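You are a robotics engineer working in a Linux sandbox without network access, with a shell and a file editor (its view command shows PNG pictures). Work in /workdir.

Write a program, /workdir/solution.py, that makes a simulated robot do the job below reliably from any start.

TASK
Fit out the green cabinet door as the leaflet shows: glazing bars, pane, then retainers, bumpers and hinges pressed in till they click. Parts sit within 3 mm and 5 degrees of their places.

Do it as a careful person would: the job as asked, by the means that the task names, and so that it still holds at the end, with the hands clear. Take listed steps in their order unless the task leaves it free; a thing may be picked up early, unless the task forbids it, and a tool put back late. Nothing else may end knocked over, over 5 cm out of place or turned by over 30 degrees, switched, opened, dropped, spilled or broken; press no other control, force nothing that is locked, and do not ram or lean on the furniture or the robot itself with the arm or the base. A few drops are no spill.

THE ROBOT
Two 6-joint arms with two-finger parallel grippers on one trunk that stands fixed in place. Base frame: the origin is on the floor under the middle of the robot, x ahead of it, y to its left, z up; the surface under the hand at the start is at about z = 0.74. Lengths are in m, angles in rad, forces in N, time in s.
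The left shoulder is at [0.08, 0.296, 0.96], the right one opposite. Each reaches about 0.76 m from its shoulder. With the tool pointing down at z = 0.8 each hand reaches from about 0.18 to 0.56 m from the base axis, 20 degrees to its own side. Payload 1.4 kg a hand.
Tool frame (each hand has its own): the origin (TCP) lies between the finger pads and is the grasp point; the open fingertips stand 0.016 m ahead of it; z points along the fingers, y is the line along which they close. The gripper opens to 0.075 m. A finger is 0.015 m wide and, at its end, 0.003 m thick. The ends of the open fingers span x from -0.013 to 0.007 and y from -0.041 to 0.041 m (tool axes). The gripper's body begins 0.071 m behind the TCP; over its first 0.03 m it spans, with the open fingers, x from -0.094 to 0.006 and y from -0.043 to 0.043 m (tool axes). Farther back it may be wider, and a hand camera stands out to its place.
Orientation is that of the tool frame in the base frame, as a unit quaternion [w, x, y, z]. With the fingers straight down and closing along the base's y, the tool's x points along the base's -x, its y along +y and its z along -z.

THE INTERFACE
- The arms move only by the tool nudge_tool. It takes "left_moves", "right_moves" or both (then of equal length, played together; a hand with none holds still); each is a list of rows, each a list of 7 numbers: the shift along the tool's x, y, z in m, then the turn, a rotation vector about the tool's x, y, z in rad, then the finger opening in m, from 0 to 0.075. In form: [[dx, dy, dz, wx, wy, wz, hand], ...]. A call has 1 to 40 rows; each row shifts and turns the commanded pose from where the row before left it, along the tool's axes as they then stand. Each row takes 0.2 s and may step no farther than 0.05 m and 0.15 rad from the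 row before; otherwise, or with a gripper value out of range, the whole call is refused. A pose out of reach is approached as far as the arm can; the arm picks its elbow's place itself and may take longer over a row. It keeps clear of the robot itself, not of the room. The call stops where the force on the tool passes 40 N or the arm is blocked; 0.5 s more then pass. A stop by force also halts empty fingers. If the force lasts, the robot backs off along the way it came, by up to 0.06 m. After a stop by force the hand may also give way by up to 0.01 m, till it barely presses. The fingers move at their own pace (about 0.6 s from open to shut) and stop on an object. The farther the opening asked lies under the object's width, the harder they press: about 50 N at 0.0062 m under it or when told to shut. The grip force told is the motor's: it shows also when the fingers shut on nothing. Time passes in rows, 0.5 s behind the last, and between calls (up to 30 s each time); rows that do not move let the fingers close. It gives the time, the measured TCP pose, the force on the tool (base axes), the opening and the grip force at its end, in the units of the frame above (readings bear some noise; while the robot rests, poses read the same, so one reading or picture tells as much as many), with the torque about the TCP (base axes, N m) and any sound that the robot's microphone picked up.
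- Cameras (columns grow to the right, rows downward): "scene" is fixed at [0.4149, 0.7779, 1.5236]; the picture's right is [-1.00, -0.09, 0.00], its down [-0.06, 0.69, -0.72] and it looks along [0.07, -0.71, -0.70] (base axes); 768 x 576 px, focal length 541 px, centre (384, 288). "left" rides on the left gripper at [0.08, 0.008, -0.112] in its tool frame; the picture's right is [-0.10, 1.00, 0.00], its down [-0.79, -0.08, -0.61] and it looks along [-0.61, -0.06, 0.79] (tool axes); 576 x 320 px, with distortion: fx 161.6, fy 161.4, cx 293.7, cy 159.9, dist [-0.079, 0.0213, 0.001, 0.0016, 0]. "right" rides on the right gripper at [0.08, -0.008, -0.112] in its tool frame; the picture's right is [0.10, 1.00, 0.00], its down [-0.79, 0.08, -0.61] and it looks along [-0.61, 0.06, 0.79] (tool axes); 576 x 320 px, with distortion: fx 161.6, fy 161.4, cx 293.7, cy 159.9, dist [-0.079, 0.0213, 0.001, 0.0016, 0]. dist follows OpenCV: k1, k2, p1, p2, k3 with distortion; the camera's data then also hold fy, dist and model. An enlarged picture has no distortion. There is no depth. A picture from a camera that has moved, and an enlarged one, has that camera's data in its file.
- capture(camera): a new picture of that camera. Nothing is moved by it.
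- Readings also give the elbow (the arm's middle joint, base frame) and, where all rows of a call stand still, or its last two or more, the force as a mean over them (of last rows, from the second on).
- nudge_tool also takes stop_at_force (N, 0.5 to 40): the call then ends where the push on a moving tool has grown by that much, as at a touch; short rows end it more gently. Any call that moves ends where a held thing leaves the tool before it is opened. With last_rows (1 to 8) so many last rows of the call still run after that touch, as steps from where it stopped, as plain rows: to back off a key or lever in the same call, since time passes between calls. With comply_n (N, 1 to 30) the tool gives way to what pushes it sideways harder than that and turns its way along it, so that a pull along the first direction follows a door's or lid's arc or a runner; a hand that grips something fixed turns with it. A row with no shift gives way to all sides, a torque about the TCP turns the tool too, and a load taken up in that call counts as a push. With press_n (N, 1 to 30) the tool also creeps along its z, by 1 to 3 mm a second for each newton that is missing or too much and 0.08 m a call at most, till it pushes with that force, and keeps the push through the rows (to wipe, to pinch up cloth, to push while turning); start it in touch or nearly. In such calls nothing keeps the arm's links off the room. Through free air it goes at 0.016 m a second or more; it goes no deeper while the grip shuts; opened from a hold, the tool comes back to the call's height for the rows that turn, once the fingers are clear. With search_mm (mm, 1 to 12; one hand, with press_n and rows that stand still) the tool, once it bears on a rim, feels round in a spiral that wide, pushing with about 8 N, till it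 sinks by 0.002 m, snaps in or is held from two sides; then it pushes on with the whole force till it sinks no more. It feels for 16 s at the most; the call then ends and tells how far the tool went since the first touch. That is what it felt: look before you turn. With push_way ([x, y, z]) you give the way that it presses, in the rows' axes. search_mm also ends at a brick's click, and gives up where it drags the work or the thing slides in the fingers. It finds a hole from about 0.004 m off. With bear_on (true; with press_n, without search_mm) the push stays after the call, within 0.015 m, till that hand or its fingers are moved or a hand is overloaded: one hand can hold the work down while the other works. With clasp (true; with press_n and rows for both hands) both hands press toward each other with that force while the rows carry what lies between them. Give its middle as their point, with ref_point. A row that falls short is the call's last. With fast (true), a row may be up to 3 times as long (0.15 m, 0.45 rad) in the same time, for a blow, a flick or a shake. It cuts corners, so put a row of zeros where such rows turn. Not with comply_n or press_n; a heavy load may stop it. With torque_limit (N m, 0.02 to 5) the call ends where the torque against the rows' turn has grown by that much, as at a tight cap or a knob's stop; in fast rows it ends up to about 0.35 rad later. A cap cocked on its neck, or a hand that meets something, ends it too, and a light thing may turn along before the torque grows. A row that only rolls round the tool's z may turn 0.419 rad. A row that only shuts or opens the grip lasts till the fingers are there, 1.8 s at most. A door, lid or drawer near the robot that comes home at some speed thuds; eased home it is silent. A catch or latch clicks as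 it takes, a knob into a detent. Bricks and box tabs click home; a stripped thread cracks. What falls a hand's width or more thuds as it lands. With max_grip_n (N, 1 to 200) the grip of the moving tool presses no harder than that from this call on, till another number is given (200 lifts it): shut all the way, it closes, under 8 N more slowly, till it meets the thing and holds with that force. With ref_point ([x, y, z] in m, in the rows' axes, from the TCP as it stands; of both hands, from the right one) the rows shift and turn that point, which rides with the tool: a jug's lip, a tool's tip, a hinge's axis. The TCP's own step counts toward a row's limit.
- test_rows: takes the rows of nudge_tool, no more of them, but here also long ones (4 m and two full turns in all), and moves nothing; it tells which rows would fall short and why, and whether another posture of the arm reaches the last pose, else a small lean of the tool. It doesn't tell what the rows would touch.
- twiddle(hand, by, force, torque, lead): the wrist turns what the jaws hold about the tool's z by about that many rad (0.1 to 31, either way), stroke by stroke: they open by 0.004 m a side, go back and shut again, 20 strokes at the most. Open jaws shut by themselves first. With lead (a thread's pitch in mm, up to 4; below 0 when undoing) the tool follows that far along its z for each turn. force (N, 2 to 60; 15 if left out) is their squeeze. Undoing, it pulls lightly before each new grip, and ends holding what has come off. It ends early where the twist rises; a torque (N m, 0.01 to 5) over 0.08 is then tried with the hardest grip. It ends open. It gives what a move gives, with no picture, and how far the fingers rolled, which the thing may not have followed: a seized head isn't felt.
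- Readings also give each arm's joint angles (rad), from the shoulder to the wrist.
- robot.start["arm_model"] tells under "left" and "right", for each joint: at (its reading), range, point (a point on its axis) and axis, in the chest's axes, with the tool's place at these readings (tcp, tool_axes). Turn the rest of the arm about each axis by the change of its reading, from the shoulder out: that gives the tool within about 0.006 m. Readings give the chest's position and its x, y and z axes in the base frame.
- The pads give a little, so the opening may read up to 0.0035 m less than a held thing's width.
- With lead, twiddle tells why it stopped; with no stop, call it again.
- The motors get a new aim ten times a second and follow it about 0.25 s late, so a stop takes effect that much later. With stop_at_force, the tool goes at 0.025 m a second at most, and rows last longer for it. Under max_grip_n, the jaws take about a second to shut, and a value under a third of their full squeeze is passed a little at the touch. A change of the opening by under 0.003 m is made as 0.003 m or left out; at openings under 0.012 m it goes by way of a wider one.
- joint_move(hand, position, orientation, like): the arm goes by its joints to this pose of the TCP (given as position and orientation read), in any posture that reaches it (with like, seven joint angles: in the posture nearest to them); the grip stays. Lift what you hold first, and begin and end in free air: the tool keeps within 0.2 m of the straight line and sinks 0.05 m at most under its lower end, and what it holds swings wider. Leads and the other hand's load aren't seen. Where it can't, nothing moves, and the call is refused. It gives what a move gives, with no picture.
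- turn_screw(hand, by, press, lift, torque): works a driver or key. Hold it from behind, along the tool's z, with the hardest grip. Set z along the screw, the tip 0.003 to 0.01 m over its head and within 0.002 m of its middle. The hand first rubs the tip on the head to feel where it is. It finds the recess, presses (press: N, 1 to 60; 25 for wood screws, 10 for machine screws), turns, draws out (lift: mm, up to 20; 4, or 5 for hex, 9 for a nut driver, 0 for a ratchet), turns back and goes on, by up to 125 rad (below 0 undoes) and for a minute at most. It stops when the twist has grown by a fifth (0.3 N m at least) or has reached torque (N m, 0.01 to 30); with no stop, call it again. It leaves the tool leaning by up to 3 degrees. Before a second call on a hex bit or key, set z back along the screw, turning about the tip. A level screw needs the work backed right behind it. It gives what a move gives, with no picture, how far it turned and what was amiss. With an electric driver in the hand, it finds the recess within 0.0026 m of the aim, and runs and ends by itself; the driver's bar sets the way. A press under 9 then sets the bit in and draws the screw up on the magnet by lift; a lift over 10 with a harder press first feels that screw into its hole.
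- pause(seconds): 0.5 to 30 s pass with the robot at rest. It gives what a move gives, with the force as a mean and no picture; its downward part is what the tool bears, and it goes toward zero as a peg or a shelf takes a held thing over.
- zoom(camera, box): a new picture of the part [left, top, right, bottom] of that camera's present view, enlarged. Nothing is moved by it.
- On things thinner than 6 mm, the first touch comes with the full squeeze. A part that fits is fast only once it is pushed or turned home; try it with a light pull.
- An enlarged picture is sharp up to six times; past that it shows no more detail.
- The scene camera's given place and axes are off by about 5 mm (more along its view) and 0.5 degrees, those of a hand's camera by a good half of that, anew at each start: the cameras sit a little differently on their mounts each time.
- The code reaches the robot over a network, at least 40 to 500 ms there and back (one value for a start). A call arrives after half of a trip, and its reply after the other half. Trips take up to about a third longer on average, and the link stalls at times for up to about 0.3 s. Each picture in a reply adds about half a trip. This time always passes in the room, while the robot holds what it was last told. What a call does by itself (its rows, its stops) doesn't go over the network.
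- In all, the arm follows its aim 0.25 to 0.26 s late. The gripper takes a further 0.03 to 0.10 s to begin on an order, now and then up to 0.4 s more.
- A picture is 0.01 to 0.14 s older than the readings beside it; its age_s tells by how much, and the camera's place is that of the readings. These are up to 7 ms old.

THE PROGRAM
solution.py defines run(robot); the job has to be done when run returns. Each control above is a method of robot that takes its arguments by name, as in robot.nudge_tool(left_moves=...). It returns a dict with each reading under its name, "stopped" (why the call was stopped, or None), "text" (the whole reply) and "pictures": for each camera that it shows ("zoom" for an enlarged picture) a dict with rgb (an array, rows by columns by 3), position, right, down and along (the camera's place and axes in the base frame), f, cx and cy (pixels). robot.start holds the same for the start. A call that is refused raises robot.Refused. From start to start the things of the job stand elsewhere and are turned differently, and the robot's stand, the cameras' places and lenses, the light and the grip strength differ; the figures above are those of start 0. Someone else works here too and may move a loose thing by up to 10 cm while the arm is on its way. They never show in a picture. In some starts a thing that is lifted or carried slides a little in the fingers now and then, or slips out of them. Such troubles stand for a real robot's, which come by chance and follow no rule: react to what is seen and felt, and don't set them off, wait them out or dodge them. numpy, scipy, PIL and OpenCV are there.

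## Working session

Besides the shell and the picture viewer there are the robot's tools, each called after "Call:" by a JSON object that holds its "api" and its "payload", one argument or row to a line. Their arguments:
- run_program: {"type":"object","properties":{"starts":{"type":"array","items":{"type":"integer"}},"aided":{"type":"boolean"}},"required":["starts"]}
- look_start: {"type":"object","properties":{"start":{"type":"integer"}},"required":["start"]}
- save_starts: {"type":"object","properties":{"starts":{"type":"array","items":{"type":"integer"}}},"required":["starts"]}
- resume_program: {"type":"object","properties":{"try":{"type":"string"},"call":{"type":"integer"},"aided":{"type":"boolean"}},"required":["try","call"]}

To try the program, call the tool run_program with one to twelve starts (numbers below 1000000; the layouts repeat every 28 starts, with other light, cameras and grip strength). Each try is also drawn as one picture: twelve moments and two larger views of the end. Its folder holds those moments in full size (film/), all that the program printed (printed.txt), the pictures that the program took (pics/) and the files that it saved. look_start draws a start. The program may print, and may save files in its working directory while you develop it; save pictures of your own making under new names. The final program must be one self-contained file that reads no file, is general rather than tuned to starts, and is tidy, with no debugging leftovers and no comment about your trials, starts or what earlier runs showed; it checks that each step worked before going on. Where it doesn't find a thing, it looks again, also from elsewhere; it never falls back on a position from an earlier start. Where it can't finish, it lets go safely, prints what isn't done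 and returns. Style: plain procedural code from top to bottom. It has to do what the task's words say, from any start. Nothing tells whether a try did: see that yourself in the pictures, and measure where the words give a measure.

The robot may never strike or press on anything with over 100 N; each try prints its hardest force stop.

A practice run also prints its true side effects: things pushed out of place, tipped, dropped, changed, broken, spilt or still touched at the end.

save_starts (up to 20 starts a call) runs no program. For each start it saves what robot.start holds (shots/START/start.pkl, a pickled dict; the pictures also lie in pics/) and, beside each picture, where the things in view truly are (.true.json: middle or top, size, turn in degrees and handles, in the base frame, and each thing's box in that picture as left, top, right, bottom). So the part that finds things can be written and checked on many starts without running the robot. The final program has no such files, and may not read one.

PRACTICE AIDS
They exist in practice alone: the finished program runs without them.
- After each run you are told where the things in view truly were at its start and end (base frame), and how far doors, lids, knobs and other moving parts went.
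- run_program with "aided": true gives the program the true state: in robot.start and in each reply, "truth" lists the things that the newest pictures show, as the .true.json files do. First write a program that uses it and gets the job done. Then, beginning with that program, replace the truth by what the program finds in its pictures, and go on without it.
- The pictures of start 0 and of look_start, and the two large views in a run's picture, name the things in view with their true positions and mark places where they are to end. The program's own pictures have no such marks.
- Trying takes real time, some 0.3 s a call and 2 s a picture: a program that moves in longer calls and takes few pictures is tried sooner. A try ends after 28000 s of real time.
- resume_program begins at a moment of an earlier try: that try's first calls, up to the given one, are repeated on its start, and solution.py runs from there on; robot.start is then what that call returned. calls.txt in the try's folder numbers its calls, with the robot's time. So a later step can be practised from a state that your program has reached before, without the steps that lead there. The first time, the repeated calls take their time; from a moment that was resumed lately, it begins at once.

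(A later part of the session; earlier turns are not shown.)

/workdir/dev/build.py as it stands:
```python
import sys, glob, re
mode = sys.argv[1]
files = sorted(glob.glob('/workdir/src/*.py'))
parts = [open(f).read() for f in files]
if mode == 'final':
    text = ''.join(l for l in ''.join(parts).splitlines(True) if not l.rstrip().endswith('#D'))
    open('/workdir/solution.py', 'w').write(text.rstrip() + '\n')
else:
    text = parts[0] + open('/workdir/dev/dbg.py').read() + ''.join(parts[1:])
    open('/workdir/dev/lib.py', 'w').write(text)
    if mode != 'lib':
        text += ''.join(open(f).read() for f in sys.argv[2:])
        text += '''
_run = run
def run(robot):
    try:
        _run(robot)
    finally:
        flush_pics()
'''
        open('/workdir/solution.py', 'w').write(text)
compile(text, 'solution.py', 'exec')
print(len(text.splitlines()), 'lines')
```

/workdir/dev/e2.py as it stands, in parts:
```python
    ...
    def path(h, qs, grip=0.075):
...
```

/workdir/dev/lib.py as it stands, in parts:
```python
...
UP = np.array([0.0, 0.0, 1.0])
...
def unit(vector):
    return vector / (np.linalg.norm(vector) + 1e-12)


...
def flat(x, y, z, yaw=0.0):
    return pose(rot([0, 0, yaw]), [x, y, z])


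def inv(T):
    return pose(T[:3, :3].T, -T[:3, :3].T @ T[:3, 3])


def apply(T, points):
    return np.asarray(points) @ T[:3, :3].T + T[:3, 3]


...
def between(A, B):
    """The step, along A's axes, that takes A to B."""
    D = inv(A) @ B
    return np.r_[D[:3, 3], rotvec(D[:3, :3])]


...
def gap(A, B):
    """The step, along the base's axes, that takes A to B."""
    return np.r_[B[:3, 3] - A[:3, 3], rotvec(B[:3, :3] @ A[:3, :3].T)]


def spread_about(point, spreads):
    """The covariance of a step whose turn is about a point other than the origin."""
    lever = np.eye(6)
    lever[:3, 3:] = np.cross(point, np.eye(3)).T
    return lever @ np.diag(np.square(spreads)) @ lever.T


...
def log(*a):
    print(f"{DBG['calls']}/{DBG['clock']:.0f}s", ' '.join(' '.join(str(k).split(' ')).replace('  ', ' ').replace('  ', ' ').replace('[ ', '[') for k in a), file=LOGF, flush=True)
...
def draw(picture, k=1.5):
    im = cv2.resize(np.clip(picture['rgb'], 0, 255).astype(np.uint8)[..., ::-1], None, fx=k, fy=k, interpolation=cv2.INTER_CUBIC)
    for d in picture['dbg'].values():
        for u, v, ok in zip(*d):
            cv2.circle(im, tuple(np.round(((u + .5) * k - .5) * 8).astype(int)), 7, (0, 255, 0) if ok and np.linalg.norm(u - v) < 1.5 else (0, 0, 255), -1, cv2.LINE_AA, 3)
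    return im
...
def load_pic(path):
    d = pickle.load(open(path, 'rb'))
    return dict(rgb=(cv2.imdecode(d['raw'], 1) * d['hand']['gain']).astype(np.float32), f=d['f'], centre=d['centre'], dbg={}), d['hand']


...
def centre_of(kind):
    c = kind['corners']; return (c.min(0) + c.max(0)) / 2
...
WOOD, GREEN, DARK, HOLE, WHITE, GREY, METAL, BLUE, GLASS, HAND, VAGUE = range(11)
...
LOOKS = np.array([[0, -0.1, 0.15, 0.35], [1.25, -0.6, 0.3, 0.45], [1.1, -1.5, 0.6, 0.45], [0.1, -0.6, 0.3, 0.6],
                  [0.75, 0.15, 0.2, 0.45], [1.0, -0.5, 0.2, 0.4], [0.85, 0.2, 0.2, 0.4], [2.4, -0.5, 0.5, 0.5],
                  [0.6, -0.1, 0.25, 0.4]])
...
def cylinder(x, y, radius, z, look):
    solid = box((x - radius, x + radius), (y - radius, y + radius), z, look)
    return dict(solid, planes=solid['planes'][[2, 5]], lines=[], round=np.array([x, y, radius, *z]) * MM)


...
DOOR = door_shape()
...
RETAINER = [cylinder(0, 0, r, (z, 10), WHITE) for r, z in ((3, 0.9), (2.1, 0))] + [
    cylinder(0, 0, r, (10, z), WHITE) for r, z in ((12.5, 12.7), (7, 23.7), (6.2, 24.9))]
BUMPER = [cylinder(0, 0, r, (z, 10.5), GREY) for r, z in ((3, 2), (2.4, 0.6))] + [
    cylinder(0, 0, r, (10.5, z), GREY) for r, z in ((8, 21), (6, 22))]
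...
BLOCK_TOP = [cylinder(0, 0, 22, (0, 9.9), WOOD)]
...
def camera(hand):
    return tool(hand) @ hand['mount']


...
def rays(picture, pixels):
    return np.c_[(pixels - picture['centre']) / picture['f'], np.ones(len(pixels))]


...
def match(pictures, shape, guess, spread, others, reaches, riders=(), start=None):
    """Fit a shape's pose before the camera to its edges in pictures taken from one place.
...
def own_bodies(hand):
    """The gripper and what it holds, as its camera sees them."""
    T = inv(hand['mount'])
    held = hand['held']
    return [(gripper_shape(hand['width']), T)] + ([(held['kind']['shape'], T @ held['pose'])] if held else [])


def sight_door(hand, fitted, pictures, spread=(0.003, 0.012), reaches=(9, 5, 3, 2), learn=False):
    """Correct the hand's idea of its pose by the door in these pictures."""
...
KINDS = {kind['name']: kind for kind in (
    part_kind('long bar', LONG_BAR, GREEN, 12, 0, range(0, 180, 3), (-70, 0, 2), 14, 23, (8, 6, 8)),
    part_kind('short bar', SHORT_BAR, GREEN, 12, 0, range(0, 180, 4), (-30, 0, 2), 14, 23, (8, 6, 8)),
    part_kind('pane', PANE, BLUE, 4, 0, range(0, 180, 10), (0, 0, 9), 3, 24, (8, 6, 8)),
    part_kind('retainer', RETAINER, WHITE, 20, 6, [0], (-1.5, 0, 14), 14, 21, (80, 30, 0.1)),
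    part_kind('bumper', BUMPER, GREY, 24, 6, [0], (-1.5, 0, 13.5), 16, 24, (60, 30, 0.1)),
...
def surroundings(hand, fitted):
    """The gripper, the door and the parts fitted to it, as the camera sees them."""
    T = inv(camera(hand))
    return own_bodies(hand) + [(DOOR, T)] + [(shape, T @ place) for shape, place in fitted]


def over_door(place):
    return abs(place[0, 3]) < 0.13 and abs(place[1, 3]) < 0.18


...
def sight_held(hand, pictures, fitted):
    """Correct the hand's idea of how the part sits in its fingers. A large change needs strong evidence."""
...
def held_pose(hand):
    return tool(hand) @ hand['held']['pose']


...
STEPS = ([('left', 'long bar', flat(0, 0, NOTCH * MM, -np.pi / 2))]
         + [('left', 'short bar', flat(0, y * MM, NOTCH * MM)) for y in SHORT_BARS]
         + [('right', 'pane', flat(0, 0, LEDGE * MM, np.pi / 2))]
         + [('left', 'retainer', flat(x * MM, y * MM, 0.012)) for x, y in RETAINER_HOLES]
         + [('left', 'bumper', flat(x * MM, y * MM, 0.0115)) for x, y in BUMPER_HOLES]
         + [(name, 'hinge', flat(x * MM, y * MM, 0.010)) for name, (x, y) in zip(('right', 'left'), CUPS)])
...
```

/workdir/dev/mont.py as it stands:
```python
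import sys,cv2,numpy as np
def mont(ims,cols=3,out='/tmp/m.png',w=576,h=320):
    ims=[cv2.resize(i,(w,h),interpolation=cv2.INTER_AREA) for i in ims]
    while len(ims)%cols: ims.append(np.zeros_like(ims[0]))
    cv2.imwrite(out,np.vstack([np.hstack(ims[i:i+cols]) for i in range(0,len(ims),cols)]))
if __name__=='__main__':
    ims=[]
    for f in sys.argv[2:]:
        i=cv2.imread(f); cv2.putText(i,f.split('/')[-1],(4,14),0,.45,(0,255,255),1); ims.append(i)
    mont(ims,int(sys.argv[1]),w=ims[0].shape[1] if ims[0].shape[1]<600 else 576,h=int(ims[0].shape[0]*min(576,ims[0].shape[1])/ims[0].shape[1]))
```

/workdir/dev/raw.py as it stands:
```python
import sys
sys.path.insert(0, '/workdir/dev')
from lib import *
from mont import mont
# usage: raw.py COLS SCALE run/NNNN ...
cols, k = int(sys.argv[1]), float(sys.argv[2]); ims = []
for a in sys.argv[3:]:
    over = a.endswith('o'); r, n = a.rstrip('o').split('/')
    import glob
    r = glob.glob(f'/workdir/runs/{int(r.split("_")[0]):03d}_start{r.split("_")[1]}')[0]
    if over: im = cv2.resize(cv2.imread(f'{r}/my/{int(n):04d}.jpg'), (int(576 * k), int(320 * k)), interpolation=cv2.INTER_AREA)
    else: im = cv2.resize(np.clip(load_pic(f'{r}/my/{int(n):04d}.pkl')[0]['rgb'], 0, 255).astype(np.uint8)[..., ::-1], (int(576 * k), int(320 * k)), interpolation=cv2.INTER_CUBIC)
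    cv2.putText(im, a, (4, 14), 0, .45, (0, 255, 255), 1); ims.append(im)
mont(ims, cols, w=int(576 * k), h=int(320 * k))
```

```bash
cd /workdir && sed -n 345,400p runs/021_start2/log.txt | cut -c1-170
```

```text
458/737s DONE bumper -105 -155 23 y-171 t0
458/737s CHECKPOINT done9 458
461/743s  part 0.92 33 [-55.9 422.2 5.9] [0.3 0.5 -0.1 0.1 -0. 0. ]
461/743s PICK left bumper [-55.9 422.2 5.9] yaw 10 tilt 29
464/749s  part 1.0 101 [-53.7 423.3 1.7] [2.4 0.7 -4.2 0.1 0.6 0. ]
466/752s  part 1.0 111 [-52.6 423.6 2.4] [1.1 0.1 0.7 0.1 0. -0. ]
471/760s  grasp miss [1.1 0.5 1.1]
472/761s  width 0.013 60.1 [12.8 -0.6 28.4]
475/764s  held 0.43 34 [-0.6 -0.4 -0.1 6.9 3.4 0. ] slid 0.43 35 [-1.8 -0.4 0.6 -3.6 -17.1 0. ]
475/764s  up [-53.7 424.1 111.8] 1 truth -56 423 115 y-102 t1
477/769s CHECKPOINT carried9 477
480/771s  door 0.67 495 [0.7 -0.6 1. 1.3 -2.5 0.9]
480/771s  held 0.99 81 [-1. -0.3 -0. -14.7 0.4 -0. ] slid 0.99 87 [-1.6 -0.3 0.3 -12.6 3.2 -0. ]
480/771s  at [-1. -0.3 22.2 -21.5 3.9 0.9] truth -109 157 47 y-141 t2 est [-105.8 155.4 44.9] 1
482/776s  door 0.74 337 [0.4 0.3 -0.1 -0.8 0.7 -0.9]
482/776s  work [0. 0.] [-1.2 0.3 8.3] -109 158 33 y-140 t2
484/779s  door 0.73 322 [0.6 0.3 0.2 -0.7 -1.8 -1.4]
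484/779s  work [0. 0.] [-0.7 0.7 8.3] -108 157 33 y-140 t1
486/781s  door 0.71 319 [0.2 1.1 -0.7 1.6 0. 0.9]
486/781s  work [0.5 -0.5] [0.3 0.9 7.8] -108 157 33 y-139 t1
488/784s  door 0.7 336 [0.2 0.1 -0.2 0.6 0.9 2.5]
488/784s  work [0.7 -0.7] [6.9 -5.4 8.9] -105 149 34 y-141 t2
490/786s  door 0.72 337 [-0.3 -1.4 0.5 -3.6 -1.6 -2.7]
490/786s  work [-0.5 0.6] [4.5 -3.1 8.4] -106 152 33 y-142 t1
492/789s  door 0.71 327 [0.1 -1. 0.5 -2. -1.1 -1.4]
492/789s  work [-0.6 0.8] [4.4 -2.6 8.4] -106 153 33 y-140 t1
494/792s  door 0.71 338 [-0.6 -1.5 -0.2 -0.2 -0.6 -4.8]
494/792s  work [-0.8 1. ] [4.3 -1.8 8.2] -106 153 33 y-139 t1
496/794s  door 0.72 347 [1.1 1.2 0.3 -1. -0.3 4.5]
496/794s  work [-1. 1.2] [4.1 -1.5 8.3] -105 154 33 y-140 t1
498/797s  door 0.74 338 [0.1 0.4 -0.1 -1.4 0.8 0.2]
498/797s  work [-1.1 1.4] [1.9 0.8 7.4] -106 156 32 y-141 t0
500/800s  door 0.73 330 [0.5 1.5 -0.5 4.7 -0.4 1.2]
500/800s  work [-0.7 -0.1] [2.4 0.9 6.8] -106 156 32 y-140 t0
502/802s  door 0.71 324 [0.2 0.6 -0. 0.5 -1.2 0.7]
502/802s  work [-1. -0.2] [2.4 1.1 6.7] -106 156 32 y-139 t0
504/805s  door 0.71 332 [1. 1.4 0.1 0.6 -1.9 2.6]
504/805s  work [-1.2 -0.2] [2.4 1.2 6.6] -106 156 32 y-139 t1
506/808s  door 0.73 337 [1.1 -0.2 0.5 -0.1 -2.5 1.7]
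506/808s  work [-1.5 -0.3] [2.4 0.7 6.7] -106 156 32 y-141 t1
508/810s  door 0.7 322 [0.2 -1.2 0.3 -1.9 -2.9 -1.9]
508/810s  work [-1.7 -0.3] [2.4 0.9 6.6] -106 156 32 y-140 t1
510/813s  door 0.71 327 [0.3 -0.3 0.1 -1.3 -2.3 -0.1]
510/813s  work [-2. -0.3] [2.4 1.3 6.4] -106 156 32 y-138 t1
512/816s  door 0.71 322 [-2.2 0.1 -1.2 1.9 5.6 -3.5]
512/816s  work [-0.7 0.2] [2.8 1.2 4.6] -106 156 30 y-140 t1
513/816s  door 0.7 320 [-0.1 0.1 0.2 0.2 1.6 0. ]
514/819s  press 16 4 [4.2 1.1 0.3] 0.013 -106 155 24 y-140 t1
515/822s  press 23 4 [4.9 1. -0.5] 0.013 -105 155 23 y-140 t1
516/825s  press 30 5 [4.7 1. -0.8] 0.013 -105 155 23 y-140 t1
517/828s  press 36 6 [4.2 1. -1.1] 0.013 -105 155 23 y-139 t1
519/830s  !! None ['heard: snap']
522/832s  door 0.65 508 [-1. 0.2 -1.3 4. 0.9 1.7]
522/832s INSPECT bumper 1.0 68 [-0.1 -0.2 -0.2 0.1 -0.1 0. ] -105 155 23 y-139 t0
523/836s PICK left bumper [-105. 155. 11.5] yaw -28 tilt 29
526/840s  hover [0.8 -4. 6.5 -10.8 2.3 0.1]
```

```bash
cd /workdir && cat > /tmp/a.py <<'EOF'
import re,glob,sys
for f in sorted(glob.glob('runs/%s_*/log.txt'%sys.argv[1])):
    kind=None; out=[]; z=[]
    for l in open(f):
        if 'PICK' in l: kind=' '.join(l.split('PICK')[1].split('[')[0].split()[1:]);z=[]
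        elif kind and ' part ' in l: z.append(re.findall(r'\[([^\]]*)\]',l)[0].split()[2])
        elif kind and ' width' in l: w=l.split()[2]
        elif kind and ' at [' in l and 'truth' in l:
            t=[float(k) for k in l.split('truth')[1].split()[:3]]; e=[float(k) for k in re.findall(r'\[([^\]]*)\]',l)[1].split()]
            if kind in('bumper','retainer'): out.append('%s z%s/%s w%.1f e(%.0f %.0f %.0f)'%(kind[0],z[0],z[-1],float(w)*1e3,*[a-b for a,b in zip(e,t)]))
            kind=None
    print(f[9:15],' | '.join(out))
EOF
python3 /tmp/a.py 021
```

```text
start1 r z11.2/13. w12.3 e(2 -4 2) | r z9.5/11.4 w12.3 e(1 -2 0) | r z7.5/10.2 w11.5 e(-2 0 2) | r z7.5/8.5 w12.3 e(-0 -1 0) | b z5.5/7.5 w14.3 e(0 -3 -2) | b z3.8/4.9 w14.0 e(2 -1 -2)
start2 r z7.2/8.6 w12.2 e(0 -1 0) | r z5.9/6.7 w12.2 e(1 -1 -0) | r z4.1/4.3 w12.2 e(2 0 -1) | r z3.8/4.5 w12.2 e(2 -1 0) | b z4.3/4.9 w14.0 e(0 -1 -1) | b z1.7/2.4 w13.0 e(3 -2 -2)
start3 r z9.4/10.5 w12.2 e(0 -1 0) | r z8.6/10.3 w12.2 e(2 -1 0) | r z7.1/7.3 w12.5 e(1 0 0) | r z6./6.2 w12.5 e(2 -1 -0) | b z5.1/6.9 w14.1 e(1 -2 -0) | b z2.9/4.2 w13.4 e(3 -0 -2)
start4 r z8./8.9 w12.4 e(1 -1 -0) | r z7.7/8.7 w12.1 e(3 -2 -0) | r z5.6/5.3 w12.0 e(2 -2 -1) | r z5.4/5.1 w12.0 e(2 -2 -0) | b z4.3/6.1 w14.2 e(2 -2 -0) | b z2.3/2.9 w13.6 e(4 -3 -3)
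start5 r z5.3/5.5 w12.5 e(1 0 -0) | r z5.1/5.4 w12.8 e(4 -2 1) | r z4.7/4.5 w12.8 e(2 -1 -1) | r z4.6/5.1 w12.8 e(1 -1 0) | b z2.9/4. w14.5 e(2 -2 -0) | b z1.8/2.1 w14.3 e(4 -2 -2)
start6 
```

```bash
cd /workdir && python3 dev/build.py lib && cat > /tmp/a.py <<'EOF'
import sys,glob,re; sys.path.insert(0,'/workdir/dev')
from lib import *
import lib
def bumper(r,r2,z1,z2): return [cylinder(0, 0, a, (z, 10.5), GREY) for a, z in ((3, 2), (2.4, 0.6))] + [cylinder(0, 0, a, (10.5, z), GREY) for a, z in ((r, z1), (r2, z2))]
for s in range(1,6):
    k=0; fitted=[]
    for l in open(f'runs/021_start{s}/log.txt'):
        if 'INSPECT' not in l: continue
        n=int(l.split('/')[0]); name,part,target=STEPS[k]; k+=1
        kind=KINDS[part]
        if part in ('bumper','retainer'):
            p1,h=load_pic(f'runs/021_start{s}/my/{n-1:04d}.pkl'); p2,_=load_pic(f'runs/021_start{s}/my/{n:04d}.pkl')
            sight_door(h,fitted+[(kind['shape'],target)],[p1,p2]); eye=camera(h)
            ray=unit(target[:3,3]+0.015*UP-eye[:3,3]); out=[]
            for shape in ([kind['shape']] if part=='retainer' else [kind['shape'],bumper(7.8,6,21,22),bumper(7.8,6,20.5,21.5)]):
                fit=match([p2],shape,inv(eye)@target,[0.008]*3+[0.005,0.005,1e-4],surroundings(h,fitted),(5,3,2))
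                d=(eye@fit['pose']-target)[:3,3]; out.append('%.2f along %.1f %s'%(fit['share'],d@ray*1e3,d*1e3))
            print(s,part[0],' | '.join(out))
        fitted.append((kind['shape'],target))
        if k>=len(STEPS): break
EOF
python3 /tmp/a.py
```

```text
1334 lines
1 r 0.83 along 1.7 [ 1.1 -1.2 -0.4]
1 r 0.81 along 0.8 [ 0.7 -0.4 -0. ]
1 r 0.92 along 0.1 [ 0.2 -0.2  0.1]
1 r 0.90 along 0.7 [ 0.1 -1.3  0.2]
1 b 0.93 along 0.8 [ 0.2 -0.6 -0.5] | 0.81 along -2.6 [-1.3  1.8  1.2] | 0.99 along -2.2 [-1.   1.4  1.4]
1 b 0.83 along 0.1 [ 0.   0.2 -0.2] | 0.86 along -2.8 [-1.8  1.4  1.6] | 1.00 along -2.0 [-1.1  0.9  1.4]
2 r 0.78 along 1.1 [ 0.3 -1.3 -0.3]
2 r 0.80 along 0.7 [ 0.7 -0.3 -0.1]
2 r 0.84 along 0.2 [ 0.1 -0.2 -0.1]
2 r 0.94 along 0.8 [ 0.3 -1.  -0.1]
2 b 0.95 along 0.2 [-0.1 -0.2 -0.2] | 0.85 along -2.4 [-1.3  1.7  1. ] | 0.99 along -2.0 [-1.   1.3  1.2]
2 b 1.00 along 0.7 [ 0.2 -0.4 -0.6] | 0.91 along -1.5 [-1.1  0.5  0.9] | 1.00 along -0.8 [-0.4  0.   0.7]
3 r 0.89 along 0.3 [-0.5 -0.8  0. ]
3 r 0.80 along 0.8 [ 0.8 -0.3 -0. ]
3 r 0.87 along 0.6 [-0.5 -0.9 -1.1]
3 r 0.95 along 0.4 [ 0.1 -0.9  0.3]
3 b 0.97 along 0.3 [-0.1 -0.2 -0.2] | 0.71 along -3.0 [-1.5  2.2  1.2] | 0.99 along -2.3 [-1.1  1.6  1.4]
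3 b 1.00 along 0.0 [-0.2 -0.  -0.2] | 0.75 along -3.0 [-2.1  1.2  1.7] | 1.00 along -1.9 [-1.1  0.6  1.4]
4 r 0.86 along -0.1 [0.2 0.3 0. ]
4 r 0.60 along 0.8 [ 0.8 -0.2  0. ]
4 r 0.87 along 1.4 [ 0.5 -1.  -1.1]
4 r 0.95 along 0.6 [ 0.2 -0.9  0.1]
4 b 0.98 along 0.4 [-0.  -0.3 -0.4] | 0.85 along -2.5 [-1.5  1.7  1. ] | 0.99 along -2.1 [-1.1  1.3  1.3]
4 b 1.00 along 0.6 [ 0.1 -0.4 -0.6] | 0.89 along -2.3 [-1.8  0.7  1.2] | 1.00 along -1.2 [-0.9  0.2  0.9]
5 r 0.83 along 1.0 [ 0.3 -1.1 -0.1]
5 r 0.81 along 1.6 [ 1.6 -0.5 -0.2]
5 r 0.95 along 0.7 [ 0.7 -0.3 -0.1]
5 r 0.81 along 0.7 [ 0.3 -1.1  0.1]
5 b 0.88 along 1.5 [ 0.6 -1.3 -0.6] | 0.81 along -1.4 [-0.9  1.   0.4] | 0.96 along -1.6 [-0.9  1.   1. ]
5 b 1.00 along 0.3 [ 0.  -0.1 -0.4] | 0.91 along -1.9 [-1.5  0.7  1. ] | 1.00 along -1.3 [-0.8  0.3  1. ]
```

```bash
cd /workdir && python3 dev/raw.py 3 0.9 21_2/464o 21_2/466o 21_2/475o 21_2/479o 21_2/480o 21_2/498o
```

```text
(no output)
```

View /tmp/m.png

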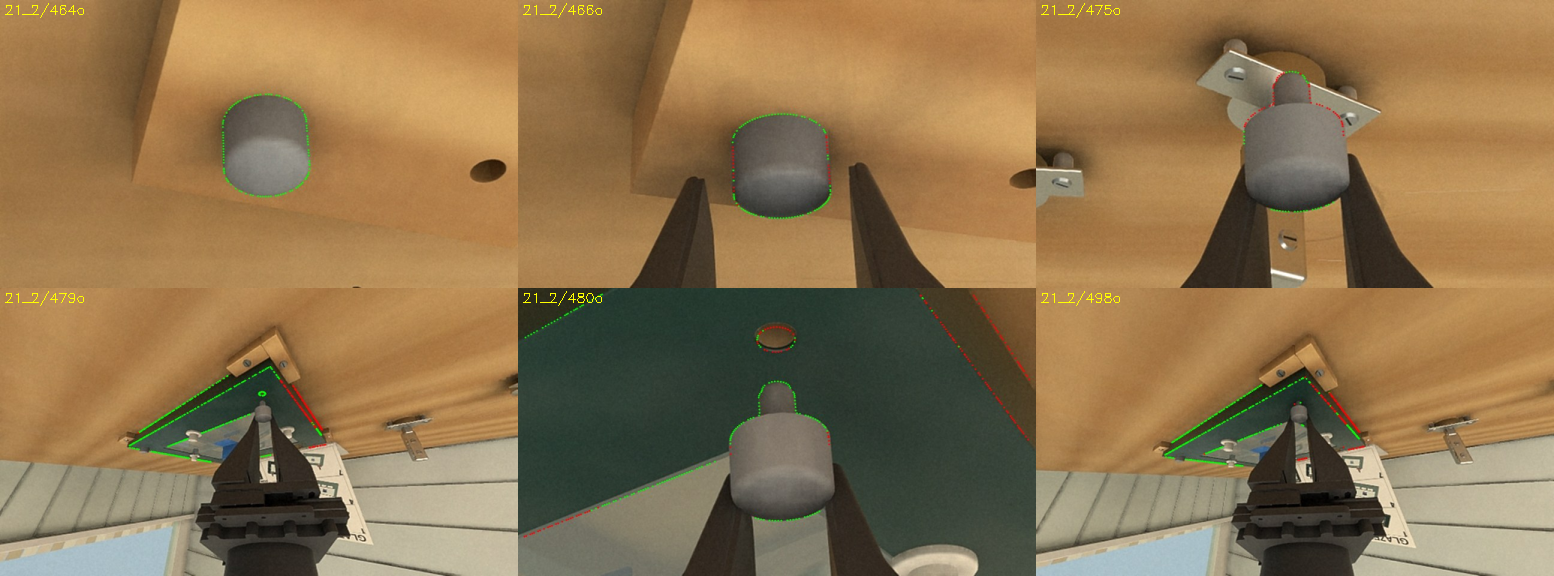

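```bash
cd /workdir && cat > /tmp/a.py <<'EOF'
import sys,glob,re; sys.path.insert(0,'/workdir/dev')
from lib import *
fitted=[(KINDS[p]['shape'],t) for _,p,t in STEPS[:9]]
p1,h=load_pic('runs/021_start2/my/0479.pkl'); p2,_=load_pic('runs/021_start2/my/0480.pkl')
view=camera(h); ray=unit(STEPS[9][2][:3,3]+0.01*UP-view[:3,3]); print('ray',ray,'eye',view[:3,3]*1e3)
cov=spread_about(view[:3,3],np.repeat((0.003,0.012),3))
for d in (-0.008,-0.004,0,0.004,0.008):
    st=inv(flat(*(d*ray))@view)
    f=match([p1,p2],DOOR,inv(view),cov,own_bodies(h),(5,3,2),fitted,st)
    e=inv(f['pose']); print(d,round(f['share'],2),f['count'],gap(view,e)*1e3, 'along',(e-view)[:3,3]@ray*1e3)
im=draw(p1,4)[250:750,400:1500]; cv2.imwrite('/tmp/m.png',im)
EOF
python3 /tmp/a.py
```

```text
ray [ 0.7 -0.4 -0.6] eye [-207.   219.7  120.3]
-0.008 0.68 494 [ 0.5 -0.8  0.8  1.3 -2.3  0.9] along 0.14087587184140474
-0.004 0.68 496 [ 0.5 -0.8  0.8  1.3 -2.4  0.9] along 0.14631490263385546
0 0.63 453 [ 3.4 -0.7 -1.9 -6.5  3.3 -4.7] along 3.651260890051227
0.004 0.62 445 [ 3.4 -0.7 -1.9 -6.4  3.3 -4.8] along 3.6681707828086325
0.008 0.62 443 [ 3.4 -0.7 -1.9 -6.5  3.  -4.9] along 3.7262179428202886
```

View /tmp/m.png

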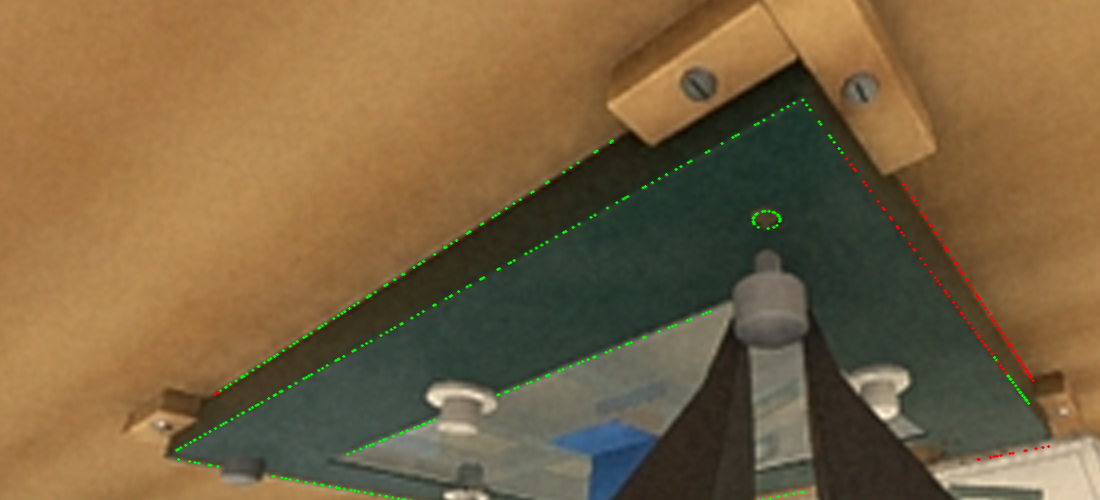

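```bash
cd /workdir && nproc && cat > dev/t13.py <<'EOF'
# replay every look_over of a run offline; compare the held part's estimate with the truth
import sys,glob,re,collections; sys.path.insert(0,'/workdir/dev')
from lib import *
import lib
from multiprocessing import Pool
def cases(run):
    for d in sorted(glob.glob(f'/workdir/runs/{run:03d}_start*')):
        k=0
        for l in open(d+'/log.txt'):
            if ' DONE' in l: k+=1
            if ' at [' in l and 'truth None' not in l and not d.endswith('021_start6'):
                yield d,int(l.split('/')[0]),k,[float(x) for x in l.split('truth')[1].split()[:3]]
def one(a):
    (d,n,k,t),looks=a
    for i,v in looks.items(): LOOKS[i]=v
    fitted=[(KINDS[p]['shape'],T) for _,p,T in STEPS[:k]]
    p1,h=load_pic(f'{d}/my/{n-1:04d}.pkl'); p2,_=load_pic(f'{d}/my/{n:04d}.pkl')
    L=[]; lib.log=lambda *a: L.append(a)
    sight_door(h,fitted,[p1,p2]); sight_held(h,[p2],fitted)
    return k,np.r_[apply(held_pose(h),centre_of(h['held']['kind']))*1e3-t,L[0][1]*100,L[1][1]*100]
if __name__=='__main__':
    C=[c for r in sys.argv[1].split(',') for c in cases(int(r))]
    for looks in eval(sys.argv[2]):
        with Pool(4) as p: R=p.map(one,[(c,looks) for c in C])
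        print(looks)
        for k in range(12):
            v=np.array([e for j,e in R if j==k])
            if len(v): print(' ',k,STEPS[k][1],len(v),'mean',v.mean(0),'sd',v[:,:3].std(0))
EOF
OMP_NUM_THREADS=1 python3 dev/t13.py 21 "[{}, {2:[0.7,-1.3,0.6,0.45]}]"
```

```text
2
{}
  0 long bar 5 mean [-0.3 -0.2  0.  88.8 97.2] sd [0.1 0.5 0.2]
  1 short bar 8 mean [ 0.2 -0.5  0.3 85.2 75.4] sd [0.6 0.4 0.5]
  2 short bar 5 mean [ 0.5 -0.7  0.1 90.4 87.2] sd [0.4 0.3 0.1]
  3 pane 6 mean [ 0.1 -0.6 -0.4 93.5 51.7] sd [0.6 0.4 0.5]
  4 retainer 5 mean [ 0.9 -1.3  0.4 74.2 79.6] sd [0.5 1.5 0.8]
  5 retainer 5 mean [ 2.  -1.3  0.1 84.6 51.6] sd [1.  0.5 0.5]
  6 retainer 5 mean [ 0.9 -0.5 -0.1 81.4 75.8] sd [1.7 0.7 1.2]
  7 retainer 5 mean [ 1.2 -1.2 -0.1 80.8 29.8] sd [0.8 0.5 0.2]
  8 bumper 5 mean [ 1.3 -2.2 -0.8 88.  95.8] sd [0.8 0.6 0.6]
  9 bumper 5 mean [ 3.2 -1.7 -2.1 70.2 99. ] sd [0.8 1.1 0.3]
  10 hinge 8 mean [ 0.1 -0.2  1.3 91.2 65.9] sd [0.4 0.6 0.3]
  11 hinge 4 mean [ 0.8 -0.1  0.7 87.2 74.5] sd [0.8 0.4 0.6]
{2: [0.7, -1.3, 0.6, 0.45]}
  0 long bar 5 mean [-0.3 -0.1  0.1 90.2 93.4] sd [0.1 0.5 0.2]
  1 short bar 8 mean [ 0.1 -0.5  0.3 85.2 64.6] sd [0.7 0.4 0.5]
  2 short bar 5 mean [ 0.5 -0.7  0.1 90.6 75.4] sd [0.4 0.2 0.1]
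  3 pane 6 mean [ 0.1 -0.6 -0.4 93.5 51.7] sd [0.6 0.4 0.5]
  4 retainer 5 mean [ 0.9 -1.3  0.4 73.  79.6] sd [0.5 1.5 0.8]
  5 retainer 5 mean [ 1.9 -1.4  0.1 81.4 51.6] sd [1.  0.5 0.5]
  6 retainer 5 mean [ 0.9 -0.5 -0.1 85.6 75.6] sd [1.7 0.7 1.2]
  7 retainer 5 mean [ 1.2 -1.2 -0.1 90.8 29.8] sd [0.7 0.5 0.2]
  8 bumper 5 mean [ 1.4 -2.2 -0.8 91.6 95.8] sd [0.8 0.6 0.6]
  9 bumper 5 mean [ 3.4 -1.8 -2.2 85.8 99. ] sd [0.7 0.9 0.3]
  10 hinge 8 mean [ 0.1 -0.2  1.3 88.1 65.8] sd [0.4 0.6 0.3]
  11 hinge 4 mean [ 0.7 -0.1  0.7 81.5 74.8] sd [0.8 0.4 0.6]
```

```bash
cd /workdir && cat > /tmp/a.py <<'EOF'
import re,glob,sys
for f in sorted(glob.glob('runs/%s_*/log.txt'%sys.argv[1]))[:5]:
    out=[];n=0;last=None
    for l in open(f):
        if 'PICK' in l: kind=l.split('PICK')[1].split('[')[0].split()[-1];n=0;last=None
        if ' work ' in l: last=re.findall(r'\[([^\]]*)\]',l)[1]; tz=l.split(']')[2].split()[2]; n+=1
        if ' press 16' in l and last: out.append('%s%d[%s]%s'%(kind[0],n,last,tz)); last=None
    print(f[9:15],' '.join(out))
EOF
python3 /tmp/a.py 021
```

```text
start1 r2[1. -1.8 0.9]26 r1[-0.3 -0.4 4. ]28 r5[-1.7 -0.5 2.9]26 r1[0.5 -0.7 4.9]30 b8[2. -0.2 4.5]29 b7[2.1 0.3 4.7]29 h5[-1.5 -0.7 3.3]52 h2[-0.8 0.1 3.2]52
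start2 r3[-1.2 0.3 4.6]29 r2[0.8 0.2 2.8]28 r2[0.7 -0.1 1.2]27 r3[2.3 0. 4.3]28 b2[0.8 -0.4 4.1]28 b16[2.8 1.2 4.6]30
start3 r2[1. -0.6 1.4]26 r2[-0. -0.3 1.5]26 r2[-0.3 -1.3 3.7]30 r2[0.5 -0.1 1.8]27 b3[-0.2 -0.1 4.3]27 b6[2.1 -0.2 1.5]26 h5[-1. -0.6 3.1]52 h3[-0. 0.1 3.2]52
start4 r3[-0.7 0.7 4. ]28 r2[0.7 -0. 4.3]29 r2[0.9 0.4 2.3]28 r2[0.7 0. 4.3]30 b11[0.4 0.3 5.1]28 b11[2.6 0.8 4.6]29 h5[-0.8 -0.2 3.5]52 h2[-1.3 -0.2 3.1]54
start5 r2[-0.6 0.5 1.6]26 r3[1.3 -0.4 2.1]26 r2[0.7 0.2 2.2]27 r2[0.2 -0.1 2.4]27 b18[1.5 0.8 5. ]29 b14[2.8 0.7 4.5]30 h2[-0.6 -0.3 3.2]52 h7[-0.8 -0. 2.5]52
```

```bash
cd /workdir && cat > /tmp/a.py <<'EOF'
import sys,glob,re; sys.path.insert(0,'/workdir/dev')
from lib import *
fitted=[(KINDS[p]['shape'],t) for _,p,t in STEPS[:9]]
p2,h=load_pic('runs/021_start2/my/0480.pkl')
held=h['held']; kind=held['kind']; guess=inv(h['mount'])@held['grasped']; h['held']=None
others=surroundings(h,fitted)
f=match([p2],kind['shape'],guess,spread_about(kind['grip'],[0.02,0.02,0.02,0.05,0.02,1e-4]),others,(10,6,3,2,2))
print(f['share'],f['count'],between(guess,f['pose'])*1e3, guess[:3,3]*1e3, f['pose'][:3,3]*1e3)
a=draw(p2,3.5)[250:880,700:1130]
p3,h=load_pic('runs/021_start2/my/0466.pkl')
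place=flat(-0.0526,0.4236,0.0024,np.radians(10))
for riders in ([(BLOCK_TOP,np.eye(4))],):
    f=match([p3],kind['shape'],inv(camera(h))@place,[0.008]*3+[0.005,0.005,1e-4],surroundings(h,fitted),(5,3,2,2),riders)
    print(f['share'],f['count'],(camera(h)@f['pose'])[:3,3]*1e3,f['pose'][:3,3]*1e3)
b=draw(p3,3.5)[350:980,800:1280]
raw=cv2.resize(np.clip(p3['rgb'],0,255).astype(np.uint8)[...,::-1],None,fx=3.5,fy=3.5,interpolation=cv2.INTER_CUBIC)[350:980,800:1280]
cv2.imwrite('/tmp/m.png',np.hstack([a,b,raw]))
print(p3['rgb'][160,228:252].round().T); print(p3['rgb'][160,335:356].round().T)
EOF
python3 /tmp/a.py
```

```text
0.9888888888888889 89 [ -1.5  -0.3   0.3 -11.3   1.5  -0. ] [ -1.3 -32.3 144.9] [ -1.8 -32.6 143.4]
0.9906542056074766 106 [-52.7 423.7   2.5] [ -0.2 -33.9 150.2]
[[93. 93. 94. 94. 88. 87. 84. 83. 79. 74. 68. 64. 64. 67. 71. 77. 78. 77. 77. 79. 83. 84. 88. 86.]
 [66. 70. 71. 71. 68. 68. 62. 62. 62. 62. 61. 59. 59. 62. 66. 70. 71. 71. 69. 74. 76. 75. 80. 78.]
 [38. 41. 43. 45. 41. 40. 37. 40. 41. 48. 54. 53. 53. 54. 59. 63. 66. 63. 62. 66. 68. 69. 71. 71.]]
[[108. 107. 107. 106. 104. 103. 102.  99. 101. 102.  96.  93. 104. 106. 104. 108. 107. 108. 113. 117. 116.]
 [ 98.  96. 100.  99.  98.  94.  94.  91.  91.  91.  79.  72.  80.  80.  76.  79.  80.  82.  84.  85.  84.]
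 [ 90.  89.  89.  88.  85.  84.  85.  82.  79.  77.  61.  47.  51.  50.  46.  50.  50.  52.  53.  53.  52.]]
```

View /tmp/m.png

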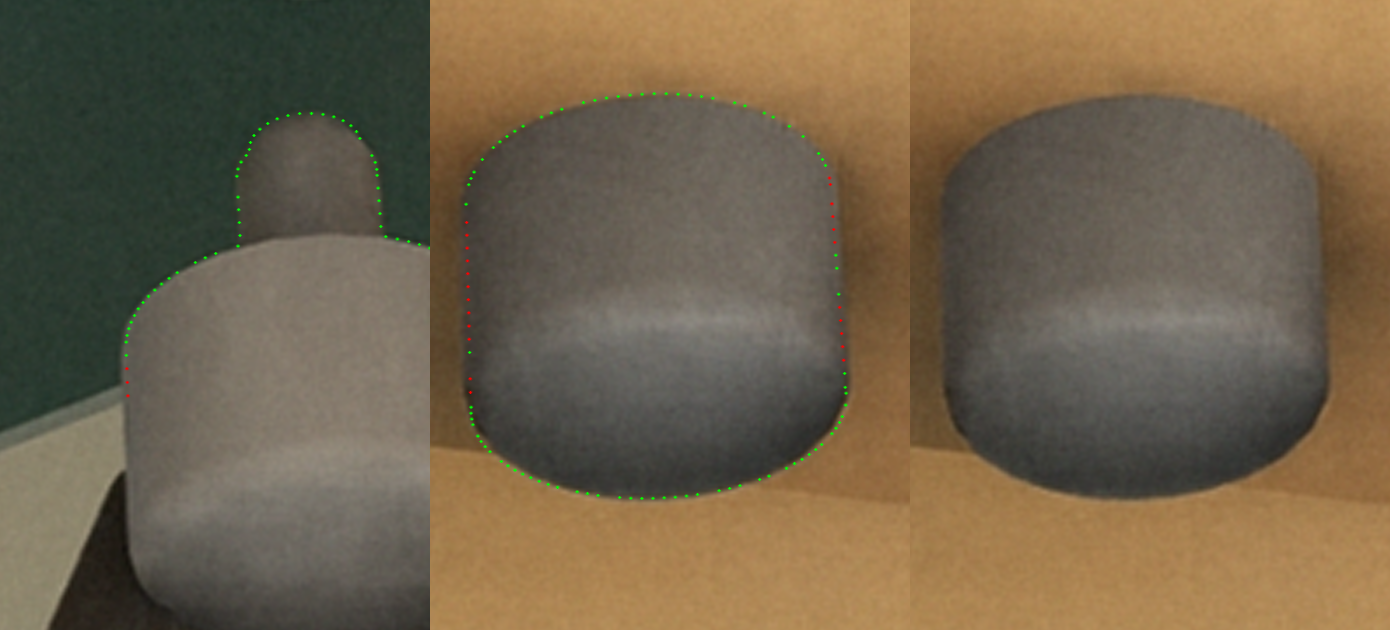

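```bash
cd /workdir && python3 - <<'EOF'
import json
d=json.load(open('start0/pics/000_scene.true.json')) if __import__('os').path.exists('start0/pics/000_scene.true.json') else json.load(open(__import__('glob').glob('shots/1/pics/*scene*.true.json')[0]))
for t in (d if isinstance(d,list) else d.get('things',d)):
    if 'bumper' in t['name'] or 'retainer' in t['name']: print({k:t[k] for k in t if k in('name','size','centre','middle','top')})
EOF
cat > /tmp/a.py <<'EOF'
import sys,glob,re; sys.path.insert(0,'/workdir/dev')
from lib import *
LOOKS[2]=[0.7,-1.3,0.6,0.45]
ims=[]
for want in ('bumper','retainer'):
  S=30; acc=np.zeros((28*S,15*S),np.float32); cnt=0
  for s in range(1,6):
    k=0; fitted=[]
    for l in open(f'runs/021_start{s}/log.txt'):
        if 'INSPECT' not in l: continue
        n=int(l.split('/')[0]); name,part,target=STEPS[k]; k+=1
        kind=KINDS[part]
        if part==want:
            p1,h=load_pic(f'runs/021_start{s}/my/{n-1:04d}.pkl'); p2,_=load_pic(f'runs/021_start{s}/my/{n:04d}.pkl')
            sight_door(h,fitted+[(kind['shape'],target)],[p1,p2]); eye=camera(h)
            f=match([p2],kind['shape'],inv(eye)@target,[0.008]*3+[0.005,0.005,1e-4],surroundings(h,fitted),(5,3,3))
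            px,ed,ok=p2['dbg'][id(kind['shape'])]
            # keep the depth of the door's fit, take the direction from the part's own fit
            T=inv(eye)@target; c=np.array([0,0,0.016]); a=apply(T,c); b=apply(f['pose'],c); T[:3,3]+=b*np.linalg.norm(a)/np.linalg.norm(b)-a
            o=inv(T)[:3,3]; D=rays(p2,ed[ok])@T[:3,:3]
            z=np.arange(0,28,0.1)*1e-3; free=np.zeros_like(acc)
            for d in D:
                r=np.linalg.norm(o[:2]+np.outer((z-o[2])/d[2],d[:2]),axis=1)*1e3
                cv2.fillPoly(free,[np.int32(np.r_[np.c_[r,28-z*1e3],[[99,0],[99,28]]]*S)],1)
            acc+=free; cnt+=1
        fitted.append((kind['shape'],target))
        if k>=len(STEPS): break
  im=cv2.cvtColor((acc/cnt*255).astype(np.uint8),cv2.COLOR_GRAY2BGR)
  for v in range(0,28,2): cv2.line(im,(0,(28-v)*S),(15*S,(28-v)*S),(200,120,0),1); cv2.putText(im,str(v),(2,(28-v)*S-2),0,0.45,(0,200,255))
  for v in range(0,15,2): cv2.line(im,(v*S,0),(v*S,28*S),(200,120,0),1)
  for so in KINDS[want]['shape']:
      _,_,r,a,b=so['round']*1e3; cv2.rectangle(im,(0,int((28-a)*S)),(int(r*S),int((28-b)*S)),(0,0,255),1)
  ims.append(im[:20*S])
cv2.imwrite('/tmp/m.png',np.hstack(ims))
EOF
python3 /tmp/a.py
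```

```text
{'name': 'glass retainer', 'centre': [0.373, 0.402, 0.758], 'size': [0.025, 0.025, 0.025]}
{'name': 'glass retainer', 'centre': [0.425, 0.406, 0.758], 'size': [0.025, 0.025, 0.025]}
{'name': 'glass retainer', 'centre': [0.477, 0.41, 0.758], 'size': [0.025, 0.025, 0.025]}
{'name': 'glass retainer', 'centre': [0.376, 0.354, 0.758], 'size': [0.025, 0.025, 0.025]}
{'name': 'stem bumper', 'centre': [0.428, 0.358, 0.757], 'size': [0.016, 0.016, 0.022]}
{'name': 'stem bumper', 'centre': [0.48, 0.362, 0.757], 'size': [0.016, 0.016, 0.022]}
```

View /tmp/m.png

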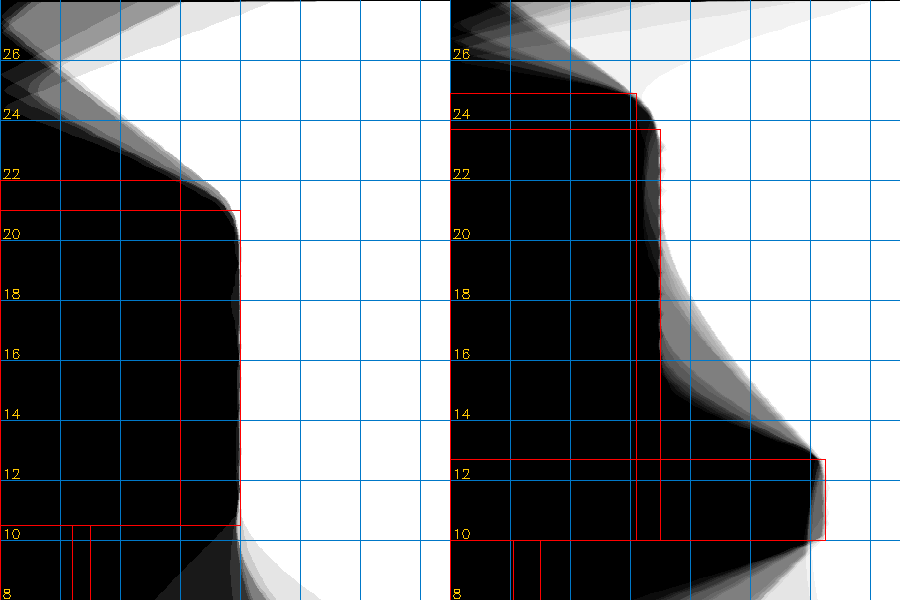

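```bash
cd /workdir && cat > dev/t14.py <<'EOF'
# depth bias of peg shapes: in the hand (against the truth), seated (against the door) and on the block
import sys,glob,re; sys.path.insert(0,'/workdir/dev')
from lib import *
LOOKS[2]=[0.7,-1.3,0.6,0.45]
def lathe(look,*rings): return [cylinder(0,0,r,(a,b),look) for r,a,b in rings]
V={'bumper':[BUMPER,lathe(GREY,(2.4,0.6,10.5),(3,2,10.5),(8,11,20),(7.3,10.5,21.3),(6,10.5,22)),lathe(GREY,(2.4,0.6,10.5),(3,2,10.5),(8,10.7,20),(7.3,10.7,21.2)),lathe(GREY,(2.4,0.6,10.5),(3,2,10.5),(8,11.2,20),(7.3,11.2,21.2))],
 'retainer':[RETAINER,lathe(WHITE,(2.1,0,10),(3,0.9,10),(12.3,10,12.7),(7,10,23.5),(6.2,10,24.7)),lathe(WHITE,(2.1,0,10),(3,0.9,10),(12.4,10.3,12.6),(7,10.3,23.5),(6.2,10.3,24.7))]}
R={}
for s in range(1,6):
    k=0; d=f'/workdir/runs/021_start{s}/my/'; pick=None
    for l in open(f'/workdir/runs/021_start{s}/log.txt'):
        if ' DONE' in l: k+=1
        if k>=10: break
        name,part,target=STEPS[k]
        if part not in V: continue
        fitted=[(KINDS[p]['shape'],T) for _,p,T in STEPS[:k]]; n=int(l.split('/')[0]) if l[0].isdigit() else 0
        kind=KINDS[part]
        if 'PICK' in l: pick=0
        if ' part ' in l and pick is not None:
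            pick+=1
            if pick==2:
                pick=None; p,h=load_pic(d+f'{n:04d}.pkl'); pl=flat(*np.array(re.findall(r'\[([^\]]*)\]',l)[0].split(),float)*1e-3)
                if over_door(pl): continue
                for j,sh in enumerate(V[part]):
                    f=match([p],sh,inv(camera(h))@pl,[0.008]*3+[0.005,0.005,1e-4],surroundings(h,fitted),(5,3,2),[(BLOCK_TOP,np.eye(4))])
                    R.setdefault((part,j,'block z',k),[]).append(((camera(h)@f['pose'])[2,3]*1e3,f['share']))
        if ' at [' in l or 'INSPECT' in l:
            p1,h=load_pic(d+f'{n-1:04d}.pkl'); p2,_=load_pic(d+f'{n:04d}.pkl')
            sight_door(h,fitted+([] if h['held'] else [(kind['shape'],target)]),[p1,p2]); eye=camera(h)
            if h['held']:
                t=np.array(l.split('truth')[1].split()[:3],float)*1e-3; g=inv(eye)@held_pose(h); h['held']=None; tag='held'; sp=spread_about(kind['grip'],[0.01,0.01,0.01,0.05,0.02,1e-4])
            else: t=apply(target,centre_of(kind)); g=inv(eye)@target; tag='seated'; sp=[0.008]*3+[0.005,0.005,1e-4]
            for j,sh in enumerate(V[part]):
                f=match([p2],sh,g,sp,surroundings(h,fitted),(8,5,3,2))
                R.setdefault((part,j,tag,k),[]).append(((apply(eye@f['pose'],centre_of(kind))-t)@unit(t-eye[:3,3])*1e3,f['share']))
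for key in sorted({k[:3] for k in R}):
    print(key,' | '.join('%.1f±%.1f (%.2f)'%(np.mean(np.array(v)[:,0]),np.std(np.array(v)[:,0]),np.mean(np.array(v)[:,1])) for k,v in sorted(R.items()) if k[:3]==key))
EOF
python3 dev/t14.py
```

```text
('bumper', 0, 'block z') 6.2±1.2 (0.85) | 3.4±1.1 (0.95)
('bumper', 0, 'held') 1.6±0.8 (0.99) | 3.6±0.8 (0.99)
('bumper', 0, 'seated') 0.6±0.5 (0.96) | 0.1±0.3 (1.00)
('bumper', 1, 'block z') 6.3±1.5 (0.99) | 5.4±1.1 (1.00)
('bumper', 1, 'held') 1.5±0.7 (0.90) | 0.3±0.9 (0.83)
('bumper', 1, 'seated') -0.2±0.3 (0.98) | -0.7±0.3 (1.00)
('bumper', 2, 'block z') 6.4±1.5 (0.93) | 5.1±1.1 (1.00)
('bumper', 2, 'held') 0.1±1.3 (0.92) | 1.5±0.9 (0.96)
('bumper', 2, 'seated') 0.4±0.2 (0.97) | 0.0±0.3 (1.00)
('bumper', 3, 'block z') 6.7±1.5 (0.90) | 6.0±1.1 (1.00)
('bumper', 3, 'held') -0.9±1.9 (0.71) | -1.1±0.8 (0.83)
('bumper', 3, 'seated') -1.8±0.2 (0.96) | -1.9±0.3 (1.00)
('retainer', 0, 'block z') 9.3±2.5 (0.70) | 8.5±2.2 (0.89) | 5.9±1.5 (0.99) | 5.7±1.4 (0.99)
('retainer', 0, 'held') 1.6±0.9 (0.78) | 2.2±1.1 (0.51) | 1.0±1.1 (0.76) | 5.6±1.3 (0.30)
('retainer', 0, 'seated') 0.8±0.6 (0.84) | 0.8±0.3 (0.77) | 0.1±0.2 (0.87) | 0.5±0.2 (0.90)
('retainer', 1, 'block z') 9.7±2.5 (0.70) | 9.0±2.3 (0.89) | 6.8±1.4 (0.97) | 6.6±1.4 (0.97)
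('retainer', 1, 'held') 0.1±1.3 (0.76) | 1.2±1.5 (0.50) | -1.3±1.2 (0.74) | 3.7±0.7 (0.28)
('retainer', 1, 'seated') -0.9±0.6 (0.86) | -0.7±0.3 (0.79) | -1.6±0.3 (0.92) | -1.6±0.2 (0.91)
('retainer', 2, 'block z') 9.8±2.8 (0.61) | 9.1±2.3 (0.83) | 7.2±1.7 (0.99) | 7.0±1.3 (0.99)
('retainer', 2, 'held') -0.2±1.2 (0.75) | 1.6±1.3 (0.49) | -0.8±0.8 (0.73) | 4.2±1.5 (0.29)
('retainer', 2, 'seated') -1.7±0.6 (0.85) | -1.2±0.3 (0.78) | -2.1±0.3 (0.91) | -2.0±0.3 (0.91)
```

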